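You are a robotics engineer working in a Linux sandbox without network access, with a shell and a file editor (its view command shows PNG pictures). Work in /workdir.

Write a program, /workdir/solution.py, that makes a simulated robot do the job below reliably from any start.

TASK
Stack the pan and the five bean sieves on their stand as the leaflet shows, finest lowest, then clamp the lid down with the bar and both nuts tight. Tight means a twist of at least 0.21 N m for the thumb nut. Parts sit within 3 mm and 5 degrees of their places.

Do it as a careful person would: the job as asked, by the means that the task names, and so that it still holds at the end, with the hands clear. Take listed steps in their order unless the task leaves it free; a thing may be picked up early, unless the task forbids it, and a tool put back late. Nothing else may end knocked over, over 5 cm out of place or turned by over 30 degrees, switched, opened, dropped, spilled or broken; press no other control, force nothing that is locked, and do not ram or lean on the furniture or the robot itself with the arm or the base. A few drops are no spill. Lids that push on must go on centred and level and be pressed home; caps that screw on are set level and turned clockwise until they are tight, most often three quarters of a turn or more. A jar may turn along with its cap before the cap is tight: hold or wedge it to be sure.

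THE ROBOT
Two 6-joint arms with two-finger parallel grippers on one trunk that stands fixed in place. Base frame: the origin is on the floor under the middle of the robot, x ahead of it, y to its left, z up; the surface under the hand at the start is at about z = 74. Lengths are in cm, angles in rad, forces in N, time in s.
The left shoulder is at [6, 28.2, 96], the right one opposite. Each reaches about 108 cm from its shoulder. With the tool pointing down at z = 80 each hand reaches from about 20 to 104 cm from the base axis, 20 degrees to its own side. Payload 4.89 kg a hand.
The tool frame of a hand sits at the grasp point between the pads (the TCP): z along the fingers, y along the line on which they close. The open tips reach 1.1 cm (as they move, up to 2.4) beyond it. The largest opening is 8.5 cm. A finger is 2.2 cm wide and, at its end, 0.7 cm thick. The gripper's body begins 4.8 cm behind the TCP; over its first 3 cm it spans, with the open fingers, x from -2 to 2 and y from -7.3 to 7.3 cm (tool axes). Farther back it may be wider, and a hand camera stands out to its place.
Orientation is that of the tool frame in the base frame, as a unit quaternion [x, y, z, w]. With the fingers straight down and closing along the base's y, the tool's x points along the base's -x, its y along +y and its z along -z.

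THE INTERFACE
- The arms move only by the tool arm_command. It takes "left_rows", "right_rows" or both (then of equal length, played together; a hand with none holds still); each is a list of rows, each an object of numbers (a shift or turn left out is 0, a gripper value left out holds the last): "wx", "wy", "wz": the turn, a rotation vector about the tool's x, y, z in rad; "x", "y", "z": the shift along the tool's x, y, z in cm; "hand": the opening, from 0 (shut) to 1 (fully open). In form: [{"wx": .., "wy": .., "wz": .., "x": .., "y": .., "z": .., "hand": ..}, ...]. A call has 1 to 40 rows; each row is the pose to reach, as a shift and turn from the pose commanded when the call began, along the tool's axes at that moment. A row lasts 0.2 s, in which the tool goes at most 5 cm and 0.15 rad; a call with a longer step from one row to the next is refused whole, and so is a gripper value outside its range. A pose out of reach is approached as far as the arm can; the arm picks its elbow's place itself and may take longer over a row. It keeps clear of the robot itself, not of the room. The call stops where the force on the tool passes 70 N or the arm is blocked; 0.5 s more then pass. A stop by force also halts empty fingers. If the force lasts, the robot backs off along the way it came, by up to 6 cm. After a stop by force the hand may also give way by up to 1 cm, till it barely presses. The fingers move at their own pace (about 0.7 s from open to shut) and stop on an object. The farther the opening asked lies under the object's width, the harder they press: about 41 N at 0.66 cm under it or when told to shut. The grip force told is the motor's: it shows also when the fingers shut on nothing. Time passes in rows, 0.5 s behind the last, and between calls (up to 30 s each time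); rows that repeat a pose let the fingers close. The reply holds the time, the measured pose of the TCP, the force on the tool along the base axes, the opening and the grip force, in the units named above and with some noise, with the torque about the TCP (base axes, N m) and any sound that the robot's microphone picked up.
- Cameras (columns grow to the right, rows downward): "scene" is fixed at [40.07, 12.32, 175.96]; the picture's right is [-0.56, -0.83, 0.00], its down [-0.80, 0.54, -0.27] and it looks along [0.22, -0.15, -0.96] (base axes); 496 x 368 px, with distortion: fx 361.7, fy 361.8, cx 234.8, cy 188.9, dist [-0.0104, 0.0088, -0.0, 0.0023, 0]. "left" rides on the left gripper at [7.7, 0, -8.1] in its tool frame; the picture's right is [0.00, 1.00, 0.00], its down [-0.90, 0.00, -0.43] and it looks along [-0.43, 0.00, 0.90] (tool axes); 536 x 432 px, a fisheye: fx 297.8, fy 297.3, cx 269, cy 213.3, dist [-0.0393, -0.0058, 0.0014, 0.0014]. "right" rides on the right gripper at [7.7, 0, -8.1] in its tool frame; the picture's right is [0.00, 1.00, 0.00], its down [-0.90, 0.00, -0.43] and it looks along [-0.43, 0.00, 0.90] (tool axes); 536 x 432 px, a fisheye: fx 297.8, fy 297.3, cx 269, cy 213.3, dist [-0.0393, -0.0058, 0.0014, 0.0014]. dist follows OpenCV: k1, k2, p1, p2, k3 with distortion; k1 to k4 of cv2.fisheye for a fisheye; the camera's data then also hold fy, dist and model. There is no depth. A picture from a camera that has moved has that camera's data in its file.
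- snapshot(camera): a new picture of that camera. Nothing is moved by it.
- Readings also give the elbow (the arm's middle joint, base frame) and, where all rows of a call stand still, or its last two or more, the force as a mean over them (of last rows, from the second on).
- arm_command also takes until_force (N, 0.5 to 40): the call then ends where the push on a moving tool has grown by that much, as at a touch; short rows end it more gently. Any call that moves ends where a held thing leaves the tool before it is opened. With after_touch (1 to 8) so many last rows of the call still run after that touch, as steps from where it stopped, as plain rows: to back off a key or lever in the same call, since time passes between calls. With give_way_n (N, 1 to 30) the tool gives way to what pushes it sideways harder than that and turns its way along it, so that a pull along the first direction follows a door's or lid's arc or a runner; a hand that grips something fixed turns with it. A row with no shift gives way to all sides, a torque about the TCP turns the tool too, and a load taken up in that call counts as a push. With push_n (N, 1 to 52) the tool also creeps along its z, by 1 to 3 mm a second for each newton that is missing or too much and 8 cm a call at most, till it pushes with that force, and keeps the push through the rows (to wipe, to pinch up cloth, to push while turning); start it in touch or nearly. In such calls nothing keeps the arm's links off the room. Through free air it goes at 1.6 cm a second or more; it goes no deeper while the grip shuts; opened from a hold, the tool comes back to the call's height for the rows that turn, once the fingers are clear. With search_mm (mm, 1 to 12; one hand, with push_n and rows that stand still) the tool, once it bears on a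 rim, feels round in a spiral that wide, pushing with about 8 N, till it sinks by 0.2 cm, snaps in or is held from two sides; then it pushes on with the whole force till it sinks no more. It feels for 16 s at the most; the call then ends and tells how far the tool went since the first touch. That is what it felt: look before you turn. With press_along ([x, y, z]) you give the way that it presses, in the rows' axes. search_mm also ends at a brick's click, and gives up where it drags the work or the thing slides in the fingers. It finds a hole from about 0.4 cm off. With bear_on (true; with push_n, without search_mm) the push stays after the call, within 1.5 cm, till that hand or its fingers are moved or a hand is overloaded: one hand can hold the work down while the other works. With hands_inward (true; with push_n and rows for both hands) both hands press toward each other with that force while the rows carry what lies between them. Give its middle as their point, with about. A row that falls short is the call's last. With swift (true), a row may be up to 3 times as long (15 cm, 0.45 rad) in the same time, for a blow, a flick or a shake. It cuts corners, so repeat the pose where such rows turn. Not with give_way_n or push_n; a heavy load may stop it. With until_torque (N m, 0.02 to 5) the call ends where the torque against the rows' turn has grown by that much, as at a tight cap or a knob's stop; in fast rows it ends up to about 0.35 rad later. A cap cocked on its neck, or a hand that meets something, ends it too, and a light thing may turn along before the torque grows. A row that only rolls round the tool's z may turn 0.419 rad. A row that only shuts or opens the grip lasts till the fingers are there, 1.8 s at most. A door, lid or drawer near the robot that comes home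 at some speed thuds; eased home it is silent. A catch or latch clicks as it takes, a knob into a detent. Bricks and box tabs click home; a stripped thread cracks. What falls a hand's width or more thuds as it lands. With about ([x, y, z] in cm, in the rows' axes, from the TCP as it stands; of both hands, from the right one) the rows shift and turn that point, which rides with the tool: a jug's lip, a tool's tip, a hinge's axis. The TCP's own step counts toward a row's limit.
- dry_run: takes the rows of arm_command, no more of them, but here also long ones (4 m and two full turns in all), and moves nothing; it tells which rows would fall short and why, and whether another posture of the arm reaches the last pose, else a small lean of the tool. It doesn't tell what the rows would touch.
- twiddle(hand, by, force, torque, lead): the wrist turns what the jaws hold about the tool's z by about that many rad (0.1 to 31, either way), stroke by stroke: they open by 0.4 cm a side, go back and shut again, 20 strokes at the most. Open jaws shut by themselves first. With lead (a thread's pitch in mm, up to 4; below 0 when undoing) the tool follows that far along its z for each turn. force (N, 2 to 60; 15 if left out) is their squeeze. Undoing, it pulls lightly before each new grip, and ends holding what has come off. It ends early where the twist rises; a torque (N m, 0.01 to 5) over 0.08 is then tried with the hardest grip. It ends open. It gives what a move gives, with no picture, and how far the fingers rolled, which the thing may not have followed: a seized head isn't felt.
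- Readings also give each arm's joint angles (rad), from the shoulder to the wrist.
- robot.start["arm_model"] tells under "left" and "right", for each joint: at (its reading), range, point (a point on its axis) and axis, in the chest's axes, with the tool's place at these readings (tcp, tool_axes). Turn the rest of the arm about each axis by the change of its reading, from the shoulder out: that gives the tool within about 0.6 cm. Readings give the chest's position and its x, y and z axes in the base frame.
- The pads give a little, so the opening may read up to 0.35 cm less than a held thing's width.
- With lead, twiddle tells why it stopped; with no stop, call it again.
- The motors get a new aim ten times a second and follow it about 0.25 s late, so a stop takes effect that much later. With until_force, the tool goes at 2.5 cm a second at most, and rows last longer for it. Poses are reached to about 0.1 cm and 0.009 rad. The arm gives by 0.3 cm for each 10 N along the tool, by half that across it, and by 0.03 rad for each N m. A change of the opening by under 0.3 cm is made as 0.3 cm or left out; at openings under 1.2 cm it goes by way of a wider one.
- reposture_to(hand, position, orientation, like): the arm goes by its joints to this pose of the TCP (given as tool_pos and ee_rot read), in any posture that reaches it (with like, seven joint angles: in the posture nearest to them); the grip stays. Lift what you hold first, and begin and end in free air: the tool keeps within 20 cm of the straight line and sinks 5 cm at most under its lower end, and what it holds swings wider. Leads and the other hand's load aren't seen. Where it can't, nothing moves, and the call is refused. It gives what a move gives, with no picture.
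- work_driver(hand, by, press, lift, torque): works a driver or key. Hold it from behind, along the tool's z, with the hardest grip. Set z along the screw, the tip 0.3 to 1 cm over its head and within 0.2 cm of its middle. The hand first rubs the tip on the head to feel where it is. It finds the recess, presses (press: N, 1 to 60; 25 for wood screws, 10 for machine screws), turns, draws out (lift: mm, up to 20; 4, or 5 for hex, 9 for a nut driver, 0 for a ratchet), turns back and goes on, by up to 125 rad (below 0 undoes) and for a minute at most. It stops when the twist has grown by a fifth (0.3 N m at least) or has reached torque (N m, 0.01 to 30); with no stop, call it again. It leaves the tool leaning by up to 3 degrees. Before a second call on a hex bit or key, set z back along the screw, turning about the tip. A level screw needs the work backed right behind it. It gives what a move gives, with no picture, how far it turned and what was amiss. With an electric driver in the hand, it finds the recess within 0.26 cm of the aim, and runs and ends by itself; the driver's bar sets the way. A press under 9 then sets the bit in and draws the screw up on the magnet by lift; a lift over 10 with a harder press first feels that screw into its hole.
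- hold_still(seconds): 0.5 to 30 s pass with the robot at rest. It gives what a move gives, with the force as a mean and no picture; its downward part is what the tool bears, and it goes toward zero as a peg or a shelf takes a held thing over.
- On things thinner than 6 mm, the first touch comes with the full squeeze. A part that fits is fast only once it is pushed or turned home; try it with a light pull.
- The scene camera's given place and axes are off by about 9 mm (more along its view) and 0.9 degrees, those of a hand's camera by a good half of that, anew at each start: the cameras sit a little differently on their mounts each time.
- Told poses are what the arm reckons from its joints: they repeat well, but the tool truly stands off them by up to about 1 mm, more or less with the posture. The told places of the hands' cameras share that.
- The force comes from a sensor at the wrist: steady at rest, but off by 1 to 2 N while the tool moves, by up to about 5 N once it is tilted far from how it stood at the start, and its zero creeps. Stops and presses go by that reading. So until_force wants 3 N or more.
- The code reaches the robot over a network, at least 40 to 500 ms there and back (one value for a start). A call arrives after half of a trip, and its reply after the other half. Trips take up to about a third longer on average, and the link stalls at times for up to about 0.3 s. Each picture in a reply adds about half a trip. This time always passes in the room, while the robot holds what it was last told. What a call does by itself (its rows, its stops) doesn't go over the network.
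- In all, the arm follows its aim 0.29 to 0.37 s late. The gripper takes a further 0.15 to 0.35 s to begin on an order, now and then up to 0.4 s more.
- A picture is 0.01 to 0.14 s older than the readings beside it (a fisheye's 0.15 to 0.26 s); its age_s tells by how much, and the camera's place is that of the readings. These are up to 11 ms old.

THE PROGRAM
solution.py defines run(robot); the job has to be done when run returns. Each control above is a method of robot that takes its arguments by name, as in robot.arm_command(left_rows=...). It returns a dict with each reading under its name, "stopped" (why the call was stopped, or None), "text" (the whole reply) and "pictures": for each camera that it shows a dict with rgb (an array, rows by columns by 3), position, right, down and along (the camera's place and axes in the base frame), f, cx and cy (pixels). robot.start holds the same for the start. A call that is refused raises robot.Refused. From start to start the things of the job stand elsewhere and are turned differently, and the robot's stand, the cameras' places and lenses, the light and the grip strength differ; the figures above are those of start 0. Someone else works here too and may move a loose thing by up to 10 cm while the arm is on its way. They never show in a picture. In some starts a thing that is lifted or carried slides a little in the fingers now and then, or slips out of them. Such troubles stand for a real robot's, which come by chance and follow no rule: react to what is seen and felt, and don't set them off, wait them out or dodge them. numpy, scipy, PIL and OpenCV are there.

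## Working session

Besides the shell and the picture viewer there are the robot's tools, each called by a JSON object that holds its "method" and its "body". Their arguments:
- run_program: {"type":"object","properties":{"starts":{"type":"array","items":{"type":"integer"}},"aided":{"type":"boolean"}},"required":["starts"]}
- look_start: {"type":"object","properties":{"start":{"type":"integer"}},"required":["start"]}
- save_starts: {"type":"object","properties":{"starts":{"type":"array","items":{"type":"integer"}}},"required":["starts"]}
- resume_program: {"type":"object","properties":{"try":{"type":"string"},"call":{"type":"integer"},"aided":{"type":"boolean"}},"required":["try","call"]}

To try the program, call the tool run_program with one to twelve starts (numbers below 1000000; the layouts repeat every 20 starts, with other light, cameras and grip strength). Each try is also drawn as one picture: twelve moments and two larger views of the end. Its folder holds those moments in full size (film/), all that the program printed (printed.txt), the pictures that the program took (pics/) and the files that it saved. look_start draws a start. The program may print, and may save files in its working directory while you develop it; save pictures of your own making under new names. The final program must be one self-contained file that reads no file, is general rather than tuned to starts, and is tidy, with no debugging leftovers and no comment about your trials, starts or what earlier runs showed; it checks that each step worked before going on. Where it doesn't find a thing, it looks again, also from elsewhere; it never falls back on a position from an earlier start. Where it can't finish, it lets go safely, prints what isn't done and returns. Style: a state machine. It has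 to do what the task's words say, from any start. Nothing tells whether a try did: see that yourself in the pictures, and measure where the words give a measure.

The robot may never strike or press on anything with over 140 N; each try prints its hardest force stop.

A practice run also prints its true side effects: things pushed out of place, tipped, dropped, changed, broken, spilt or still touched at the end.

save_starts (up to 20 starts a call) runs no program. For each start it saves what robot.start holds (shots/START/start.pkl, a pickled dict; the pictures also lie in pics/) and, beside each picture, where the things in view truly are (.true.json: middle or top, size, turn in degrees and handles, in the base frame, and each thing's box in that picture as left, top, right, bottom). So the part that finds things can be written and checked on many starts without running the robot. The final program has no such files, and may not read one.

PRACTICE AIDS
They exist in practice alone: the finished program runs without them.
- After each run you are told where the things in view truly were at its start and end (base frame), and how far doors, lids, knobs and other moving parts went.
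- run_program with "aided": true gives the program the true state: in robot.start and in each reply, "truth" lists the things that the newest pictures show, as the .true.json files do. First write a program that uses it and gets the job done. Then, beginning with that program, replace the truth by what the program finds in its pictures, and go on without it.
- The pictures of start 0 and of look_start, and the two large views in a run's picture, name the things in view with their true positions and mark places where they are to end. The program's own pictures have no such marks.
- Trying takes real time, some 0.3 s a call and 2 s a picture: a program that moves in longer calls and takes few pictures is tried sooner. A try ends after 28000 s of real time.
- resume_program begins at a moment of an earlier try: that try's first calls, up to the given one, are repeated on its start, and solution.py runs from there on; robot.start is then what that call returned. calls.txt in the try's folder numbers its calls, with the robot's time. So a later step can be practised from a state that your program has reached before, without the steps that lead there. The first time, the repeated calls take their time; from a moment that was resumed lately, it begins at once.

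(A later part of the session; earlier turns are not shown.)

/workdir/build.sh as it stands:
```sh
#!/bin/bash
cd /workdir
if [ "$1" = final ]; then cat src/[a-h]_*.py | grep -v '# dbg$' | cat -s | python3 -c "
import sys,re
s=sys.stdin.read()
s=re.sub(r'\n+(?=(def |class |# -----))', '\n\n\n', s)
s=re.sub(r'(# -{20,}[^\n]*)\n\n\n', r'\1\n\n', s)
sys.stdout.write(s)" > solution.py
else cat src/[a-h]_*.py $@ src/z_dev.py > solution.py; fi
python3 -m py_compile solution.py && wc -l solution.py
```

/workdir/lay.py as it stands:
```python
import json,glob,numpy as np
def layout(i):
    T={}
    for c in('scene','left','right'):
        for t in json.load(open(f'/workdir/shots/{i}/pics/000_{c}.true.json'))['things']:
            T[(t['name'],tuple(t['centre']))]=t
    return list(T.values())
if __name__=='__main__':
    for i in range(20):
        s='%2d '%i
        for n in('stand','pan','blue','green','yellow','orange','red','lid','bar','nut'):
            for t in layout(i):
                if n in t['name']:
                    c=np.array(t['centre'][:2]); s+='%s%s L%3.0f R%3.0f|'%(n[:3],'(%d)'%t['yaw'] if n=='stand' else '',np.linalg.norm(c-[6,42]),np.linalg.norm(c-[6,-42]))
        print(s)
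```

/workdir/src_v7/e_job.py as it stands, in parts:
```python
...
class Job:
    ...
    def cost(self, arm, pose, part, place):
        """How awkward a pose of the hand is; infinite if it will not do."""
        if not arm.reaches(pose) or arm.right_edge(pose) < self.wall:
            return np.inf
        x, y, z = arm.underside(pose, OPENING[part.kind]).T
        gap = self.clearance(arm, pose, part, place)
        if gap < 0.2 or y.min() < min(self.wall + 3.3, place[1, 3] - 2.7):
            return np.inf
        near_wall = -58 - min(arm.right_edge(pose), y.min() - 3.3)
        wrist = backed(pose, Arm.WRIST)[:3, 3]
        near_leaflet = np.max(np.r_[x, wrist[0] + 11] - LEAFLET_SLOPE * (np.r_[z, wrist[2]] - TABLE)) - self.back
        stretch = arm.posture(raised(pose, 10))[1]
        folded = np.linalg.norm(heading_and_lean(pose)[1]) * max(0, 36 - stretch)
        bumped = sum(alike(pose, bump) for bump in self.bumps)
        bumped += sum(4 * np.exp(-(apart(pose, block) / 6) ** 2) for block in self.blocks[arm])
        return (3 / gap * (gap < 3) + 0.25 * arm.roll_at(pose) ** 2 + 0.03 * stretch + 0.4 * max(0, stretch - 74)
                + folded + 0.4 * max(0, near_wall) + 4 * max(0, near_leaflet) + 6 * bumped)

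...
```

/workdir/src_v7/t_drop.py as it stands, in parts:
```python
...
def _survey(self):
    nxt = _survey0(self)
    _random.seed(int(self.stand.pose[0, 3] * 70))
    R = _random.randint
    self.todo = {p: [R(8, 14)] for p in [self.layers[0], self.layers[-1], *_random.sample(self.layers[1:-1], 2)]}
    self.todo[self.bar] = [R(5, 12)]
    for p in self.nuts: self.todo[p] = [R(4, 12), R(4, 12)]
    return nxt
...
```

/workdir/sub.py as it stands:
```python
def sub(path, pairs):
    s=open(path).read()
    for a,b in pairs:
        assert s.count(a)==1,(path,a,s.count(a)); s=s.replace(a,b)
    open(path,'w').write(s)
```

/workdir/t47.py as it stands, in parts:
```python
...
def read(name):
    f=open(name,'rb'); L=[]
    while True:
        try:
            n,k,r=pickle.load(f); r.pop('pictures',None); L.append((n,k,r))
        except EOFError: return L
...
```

```bash
cd /workdir; python3 - <<'E'
from sub import sub
sub('src/e_job.py',[
("max(0, 36 - stretch)\n","max(0, 36 - min(stretch, np.hypot(*wrist[:2])))\n"),
])
s=open('src/t_drop.py').read()
a=s.index("    self.todo = {p: [R(8, 14)]"); b=s.index("    for p in self.nuts: self.todo")
open('src/t_nut.py','w').write(s[:a]+"    self.todo = {}\n"+s[b:])
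E
python3 t6.py > o9.txt; diff <(sed 's/ [0-9.]*s$//' o9.txt) <(sed 's/ [0-9.]*s$//' o7_after.txt) && echo same; ./build.sh src/t_nut.py
```

```text
19c19
< 18 DRAG bar([-5.  3.] c19 g0.5 lean0.3)bar r c4 g3.3|DRAG fir([-3. -5.] c12 g1.9 lean0.3)fir r c5 g3.3|sec r c5 g9.0|
---
> 18 DRAG bar([-5.  3.] c18 g0.5 lean0.3)bar r c4 g3.3|DRAG fir([-3. -5.] c12 g1.9 lean0.3)fir r c5 g3.3|sec r c5 g9.0|
1858 solution.py
```

{"method": "run_program", "body": {"starts": [1122,1127,1129,1135], "aided": true}}

```text
start 1122: the program ran to its end; ended at 613 s after 365 calls; force stops 0; side effects: sv nut0 was dropped, not set down; sv nut1 was dropped, not set down; picture: runs/038_start1122/film.png
truly, at the start (base frame, cm): sieve stand middle [62.3, -2.7, 85.1], turned -90.0 degrees; silver catch pan middle [74.5, -22.9, 75.8], turned -91.0 degrees; blue sieve middle [63.4, 20.8, 75.8], turned -84.0 degrees; green sieve middle [79.3, -41.0, 75.8], turned -41.0 degrees; yellow sieve middle [79.7, 23.8, 75.8], turned -84.0 degrees; orange sieve middle [77.7, 10.2, 75.8], turned -95.0 degrees; red sieve middle [39.5, 10.5, 75.8], turned -35.0 degrees; sieve lid middle [77.4, -6.6, 75.7], turned 100.0 degrees; black clamp bar middle [43.3, -17.0, 74.6], turned -117.0 degrees; thumb nut middle [59.1, -22.0, 74.8], turned -109.0 degrees; thumb nut middle [52.2, -29.5, 74.8], turned -76.0 degrees; cork stopper middle [67.3, 35.0, 75.1], turned 90.0 degrees; cork stopper middle [74.1, 35.0, 75.1], turned 90.0 degrees; cork stopper middle [60.5, 35.0, 75.1], turned 90.0 degrees; cork stopper middle [67.3, 41.8, 75.1], turned 90.0 degrees; cork stopper middle [74.1, 41.8, 75.1], turned 90.0 degrees
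truly, at the end (base frame, cm): sieve stand middle [62.3, -2.7, 85.1], turned -90.0 degrees; silver catch pan middle [62.2, -2.8, 77.8], turned -61.0 degrees; blue sieve middle [62.2, -2.7, 80.6], turned -113.0 degrees; green sieve middle [62.3, -2.8, 83.4], turned 3.0 degrees; yellow sieve middle [62.3, -2.7, 86.2], turned -113.0 degrees; orange sieve middle [62.3, -2.7, 89.0], turned -139.0 degrees; red sieve middle [62.3, -2.8, 91.8], turned -36.0 degrees; sieve lid middle [62.4, -2.8, 94.5], turned 101.0 degrees; black clamp bar middle [62.4, -2.7, 94.6], turned -90.0 degrees; thumb nut middle [62.3, 4.9, 96.7], turned -180.0 degrees; thumb nut middle [62.3, -10.3, 96.7], turned 136.0 degrees; cork stopper middle [60.5, 41.8, 75.1], turned 90.0 degrees; cork stopper middle [60.5, 35.0, 75.1], turned 90.0 degrees; cork stopper middle [67.3, 41.8, 75.1], turned 90.0 degrees; cork stopper middle [67.3, 35.0, 75.1], turned 90.0 degrees
bar: the arm met something on the way down
DROP first nut from (59.15 -22.05 74.00 t 0.0 0.0 y 0.0) row 9 at [ 59.9 -15.8 103.5] stand (62.28 -2.81 74.00
TRUTH [([59.5, -21.1, 74.8], 0), ([52.2, -29.5, 74.8], 0)]
first nut: dropped
DROP first nut from (59.56 -21.10 74.00 t 0.0 0.0 y 0.0) row 10 at [ 60.5 -12.  103.5] stand (62.28 -2.81 74.0
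TRUTH [([60.1, -16.4, 74.8], 0), ([52.2, -29.5, 74.8], 0)]
first nut: dropped
DROP second nut from (52.26 -29.59 74.00 t 0.0 0.0 y 0.0) row 5 at [ 52.3 -29.6  95.3] stand (62.28 -2.81 74.0
TRUTH [([62.3, 4.9, 96.7], 0), ([52.4, -29.5, 74.8], 0)]
second nut: dropped
DROP second nut from (52.36 -29.59 74.00 t 0.0 0.0 y 0.0) row 8 at [ 53.2 -28.1 103.5] stand (62.28 -2.81 74.0
TRUTH [([62.3, 4.9, 96.7], 0), ([49.8, -23.6, 74.8], 0)]
second nut: dropped
Not done: the first nut is not tight; the second nut is not tight.
calls 365 real 868 cpu 58.9

start 1127: the program ran to its end; ended at 1140 s after 584 calls; force stops 0; side effects: none; picture: runs/038_start1127/film.png
truly, at the start (base frame, cm): sieve stand middle [58.1, -21.4, 85.1], turned -88.0 degrees; silver catch pan middle [69.2, -46.2, 75.8], turned 55.0 degrees; blue sieve middle [58.8, 3.6, 75.8], turned -99.0 degrees; green sieve middle [49.1, -56.5, 75.8], turned 90.0 degrees; yellow sieve middle [73.8, 9.1, 75.8], turned -97.0 degrees; orange sieve middle [72.3, -6.9, 75.8], turned -93.0 degrees; red sieve middle [34.2, -4.6, 75.8], turned -17.0 degrees; sieve lid middle [72.5, -22.4, 75.7], turned 84.0 degrees; black clamp bar middle [48.0, -22.0, 74.6], turned -90.0 degrees; thumb nut middle [47.6, -6.6, 74.8], turned 113.0 degrees; thumb nut middle [45.5, -36.7, 74.8], turned 74.0 degrees; cork stopper middle [62.3, 20.0, 75.1], turned 90.0 degrees; cork stopper middle [69.1, 20.0, 75.1], turned 90.0 degrees; cork stopper middle [55.5, 20.0, 75.1], turned 90.0 degrees; cork stopper middle [62.3, 26.8, 75.1], turned 90.0 degrees; cork stopper middle [69.1, 26.8, 75.1], turned 90.0 degrees
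truly, at the end (base frame, cm): sieve stand middle [58.3, -21.3, 85.1], turned -90.0 degrees; silver catch pan middle [58.2, -21.2, 77.8], turned 128.0 degrees; blue sieve middle [58.2, -21.2, 80.6], turned -115.0 degrees; green sieve middle [58.2, -21.2, 83.4], turned 165.0 degrees; yellow sieve middle [58.2, -21.2, 86.2], turned -36.0 degrees; orange sieve middle [58.3, -21.2, 89.0], turned -65.0 degrees; red sieve middle [58.3, -21.2, 91.8], turned -16.0 degrees; sieve lid middle [58.3, -21.2, 94.5], turned 69.0 degrees; black clamp bar middle [58.2, -21.2, 94.6], turned -90.0 degrees; thumb nut middle [58.2, -13.7, 96.7], turned 122.0 degrees; thumb nut middle [58.3, -28.9, 96.7], turned 108.0 degrees; oak display block middle [59.5, 50.2, 75.6], turned -90.0 degrees; cork stopper middle [55.5, 26.8, 75.1], turned 90.0 degrees; cork stopper middle [55.5, 21.3, 75.1], turned 101.0 degrees; cork stopper middle [62.3, 26.8, 75.1], turned 90.0 degrees; clear hood middle [72.5, 52.0, 78.5], turned -90.0 degrees
red: the right arm stopped: stopped in row 3 (right hand): the held thing left the tool; the commanded pose is
first nut: the fingers did not close on it
DROP first nut from (54.76 -5.22 74.00 t 0.0 0.0 y 0.0) row 4 at [54.8 -5.2 92.4] stand (58.20 -21.53 74.00 t
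TRUTH [([51.9, -8.4, 74.8], 180), ([45.5, -36.7, 74.8], 0)]
first nut: dropped
first nut: the left arm stopped: stopped in row 5 (left hand): the held thing left the tool; the commanded pos
DROP first nut from (54.61 11.84 74.00 t 0.0 0.0 y 0.0) row 5 at [54.6 11.8 95.6] stand (58.20 -21.53 74.00 t
TRUTH [([56.9, 18.2, 74.8], 180), ([45.5, -36.7, 74.8], 0)]
first nut: dropped
first nut: the arm met something on the way down
first nut: the arm met something on the way down
first nut: the arm met something on the way down
DROP second nut from (45.45 -36.62 74.00 t 0.0 0.0 y 0.0) row 7 at [ 45.5 -36.6 101.9] stand (58.20 -21.52 74.
TRUTH [([58.2, -13.7, 96.7], 0), ([52.3, -42.4, 74.8], 0)]
second nut: dropped
DROP second nut from (52.28 -42.31 74.00 t 0.0 0.0 y 0.0) row 7 at [ 52.3 -42.3 101.7] stand (58.20 -21.52 74.
TRUTH [([58.2, -13.7, 96.7], 0), ([63.3, -46.9, 74.8], 180)]
second nut: dropped
second nut: the right arm stopped: stopped in row 4 (right hand): the held thing left the tool; the commanded
Not done: the first nut is not tight; the second nut is not tight.
calls 584 real 1454 cpu 143.8

start 1129: the program ran to its end; ended at 573 s after 339 calls; force stops 0; side effects: sv nut0 was dropped, not set down; sv nut1 was dropped, not set down; picture: runs/038_start1129/film.png
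truly, at the start (base frame, cm): sieve stand middle [69.5, -5.0, 85.1], turned -90.0 degrees; silver catch pan middle [82.3, -22.8, 75.8], turned 90.0 degrees; blue sieve middle [45.6, 12.9, 75.8], turned 57.0 degrees; green sieve middle [71.9, -37.7, 75.8], turned -179.0 degrees; yellow sieve middle [76.9, 22.0, 75.8], turned -34.0 degrees; orange sieve middle [83.5, 6.5, 75.8], turned -90.0 degrees; red sieve middle [61.7, 12.7, 75.8], turned -97.0 degrees; sieve lid middle [83.5, -9.5, 75.7], turned 90.0 degrees; black clamp bar middle [50.9, -5.5, 74.6], turned 89.0 degrees; thumb nut middle [71.0, -18.6, 74.8], turned 172.0 degrees; thumb nut middle [58.5, -7.4, 74.8], turned -22.0 degrees; cork stopper middle [65.5, 35.0, 75.1], turned 90.0 degrees; cork stopper middle [65.5, 41.8, 75.1], turned 90.0 degrees; cork stopper middle [72.3, 35.0, 75.1], turned 90.0 degrees; cork stopper middle [72.3, 41.8, 75.1], turned 90.0 degrees; cork stopper middle [79.1, 35.0, 75.1], turned 90.0 degrees
truly, at the end (base frame, cm): sieve stand middle [69.5, -5.0, 85.1], turned -90.0 degrees; silver catch pan middle [69.5, -5.0, 77.8], turned 90.0 degrees; blue sieve middle [69.5, -5.0, 80.6], turned 42.0 degrees; green sieve middle [69.5, -5.0, 83.4], turned -135.0 degrees; yellow sieve middle [69.5, -5.0, 86.2], turned -62.0 degrees; orange sieve middle [69.5, -5.0, 89.0], turned -60.0 degrees; red sieve middle [69.5, -5.0, 91.8], turned -109.0 degrees; sieve lid middle [69.5, -5.0, 94.5], turned 105.0 degrees; black clamp bar middle [69.5, -5.0, 94.6], turned 90.0 degrees; thumb nut middle [69.8, -16.1, 75.5], turned -179.0 degrees; thumb nut middle [69.5, 2.6, 96.7], turned -117.0 degrees; cork stopper middle [65.5, 41.8, 75.1], turned 90.0 degrees; cork stopper middle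 [65.5, 35.0, 75.1], turned 90.0 degrees
DROP first nut from (58.55 -7.45 74.00 t 0.0 0.0 y 0.0) row 8 at [ 59.7  -6.3 103.5] stand (69.53 -5.05 74.00
TRUTH [([71.0, -18.6, 74.8], 0), ([58.6, -7.3, 74.8], 0)]
first nut: dropped
DROP first nut from (58.67 -7.35 74.00 t 0.0 0.0 y 0.0) row 8 at [ 59.8  -6.3 103.5] stand (69.53 -5.05 74.00
TRUTH [([71.0, -18.6, 74.8], 0), ([58.4, -7.1, 74.8], 0)]
first nut: dropped
DROP second nut from (71.22 -24.66 74.00 t 0.0 0.0 y 0.0) row 7 at [ 71.2 -24.7 102.2] stand (69.52 -5.09 74.0
TRUTH [([69.8, -16.1, 75.5], 90), ([69.5, 2.6, 96.7], 0)]
second nut: dropped
second nut: no hand can get at it
second nut: no hand can get at it
second nut: no hand can get at it
second nut: no hand can get at it
second nut: no hand can get at it
second nut: no hand can get at it
Not done: the second nut is not in place; the first nut is not tight.
calls 339 real 768 cpu 73.4

start 1135: the program ran to its end; ended at 1290 s after 627 calls; force stops 0; side effects: sv nut1 was dropped, not set down; sv nut0 was dropped, not set down; picture: runs/038_start1135/film.png
truly, at the start (base frame, cm): sieve stand middle [74.9, -2.6, 85.1], turned 92.0 degrees; silver catch pan middle [92.7, -35.3, 75.8], turned -75.0 degrees; blue sieve middle [74.6, 18.0, 75.8], turned -95.0 degrees; green sieve middle [72.8, -25.7, 75.8], turned -94.0 degrees; yellow sieve middle [87.5, 20.0, 75.8], turned -90.0 degrees; orange sieve middle [88.5, 6.5, 75.8], turned -90.0 degrees; red sieve middle [59.5, 11.7, 75.8], turned 158.0 degrees; sieve lid middle [88.5, -9.5, 75.7], turned 90.0 degrees; black clamp bar middle [56.3, -6.7, 74.6], turned 72.0 degrees; thumb nut middle [71.2, -16.2, 74.8], turned -117.0 degrees; thumb nut middle [63.0, -33.3, 74.8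], turned -164.0 degrees; cork stopper middle [70.5, 35.0, 75.1], turned 90.0 degrees; cork stopper middle [77.3, 35.0, 75.1], turned 90.0 degrees; cork stopper middle [70.5, 41.8, 75.1], turned 90.0 degrees; cork stopper middle [77.3, 41.8, 75.1], turned 90.0 degrees; cork stopper middle [84.1, 35.0, 75.1], turned 90.0 degrees
truly, at the end (base frame, cm): sieve stand middle [74.9, -2.6, 85.1], turned 92.0 degrees; silver catch pan middle [74.9, -2.6, 77.8], turned -45.0 degrees; blue sieve middle [74.9, -2.6, 80.6], turned -125.0 degrees; green sieve middle [74.9, -2.6, 83.4], turned -63.0 degrees; yellow sieve middle [74.8, -2.5, 86.2], turned -117.0 degrees; orange sieve middle [74.9, -2.5, 89.0], turned -11.0 degrees; red sieve middle [74.9, -2.6, 91.8], turned 146.0 degrees; sieve lid middle [74.9, -2.5, 94.5], turned 92.0 degrees; black clamp bar middle [75.0, -2.5, 94.6], turned 92.0 degrees; thumb nut middle [74.6, 5.0, 96.7], turned 78.0 degrees; thumb nut middle [114.0, -44.5, 75.4], turned -70.0 degrees; cork stopper middle [70.5, 41.8, 75.1], turned 90.0 degrees
DROP first nut from (66.03 -19.46 74.00 t 0.0 0.0 y 0.0) row 6 at [ 66.  -19.4  99. ] stand (74.92 -2.77 74.00
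TRUTH [([67.1, -16.0, 74.8], 180), ([63.0, -33.3, 74.8], 0)]
first nut: dropped
DROP first nut from (60.57 -20.10 74.00 t 0.0 0.0 y 0.0) row 9 at [ 63.1 -15.5 103.5] stand (74.92 -2.77 74.00
TRUTH [([62.7, 1.9, 75.5], 90), ([63.0, -33.3, 74.8], 0)]
first nut: dropped
DROP second nut from (63.03 -33.47 74.00 t 0.0 0.0 y 0.0) row 7 at [ 63.  -33.5 102.5] stand (74.92 -2.77 74.0
TRUTH [([74.6, 5.0, 96.7], 0), ([65.9, -30.9, 74.8], 180)]
second nut: dropped
DROP second nut from (59.63 -20.23 74.00 t 0.0 0.0 y 0.0) row 9 at [ 63.9 -17.4 103.5] stand (74.92 -2.77 74.0
TRUTH [([74.6, 5.0, 96.7], 0), ([114.0, -44.5, 75.4], 90)]
second nut: dropped
second nut: the second nut is nowhere to be seen
second nut: no hand can get at it
second nut: no hand can get at it
second nut: no hand can get at it
Not done: the second nut is not in place; the first nut is not tight.
calls 627 real 1558 cpu 166.9
```

```bash
cd /workdir; rm -rf src_v7; cp -r src src_v7; ./build.sh final; awk 'length>120' solution.py; grep -n "dbg\|fmt(\|truth\|open(\|pickle\|print(" solution.py; python3 -m pyflakes solution.py 2>&1 | head; for i in 0 18; do timeout 250 python3 mock.py $i | tail -2 | cut -c1-150 & done; wait; cp solution.py final_v7.py
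```

```text
1756 solution.py
1011:                print(f"{self.part.name}: {trouble}")
1022:            print("Not done: " + "; ".join(undone) + ".")
1024:            print("All is stacked and both nuts are tight, but they were not seen to lie on the bar.")
1026:            print("Done: pan, sieves and lid are stacked, and the bar is clamped with both nuts tight.")
python3.13: No module named pyflakes
Done: pan, sieves and lid are stacked, and the bar is clamped with both nuts tight.
513.5999999999833 188
      grip 2.95 [0. 0. 0.] (54.50 -27.60 76.80 t 0.0 -0.0 y 180.0)
== lift first nut right t 282.89999999999424 call 121
Traceback (most recent call last):
  File "/workdir/mock.py", line 45, in <module>
    J.run(); print(R.clock,R.n)
    ~~~~~^^
  File "/workdir/src/e_job.py", line 78, in run
    state = state()
  File "/workdir/src/e_job.py", line 523, in lift
    if part.kind == "nut" and self.attempts[part] and tilt_of(way_up(view, (arm.pose @ hold)[:3, 3], ())[1]) > 1:
                                                              ~~~~~~^^^^^^^^^^^^^^^^^^^^^^^^^^^^^^^^^^^^
  File "/workdir/src/c_vision.py", line 373, in way_up
    line = clearest([Outline(view, way, fit([view], way, upright(*place, yaw), others), others) for way, yaw in ways])
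                     ~~~~~~~^^^^^^^^^^^^^^^^^^^^^^^^^^^^^^^^^^^^^^^^^^^^^^^^^^^^^^^^^^^^^^^^^^^
  File "/workdir/src/c_vision.py", line 53, in __init__
    points, along, outward, tone = part.edges(carry(inverse(pose), view.camera[:3, 3]))
                                                                   ^^^^^^^^^^^
AttributeError: type object 'V' has no attribute 'camera'
```

```bash
cd /workdir && wc -l solution.py && cmp solution.py final_v7.py && echo same && python -c "import ast;ast.parse(open('solution.py').read())" && grep -n "dbg\|truth\|open(" solution.py | head
```

```text
1756 solution.py
same
```

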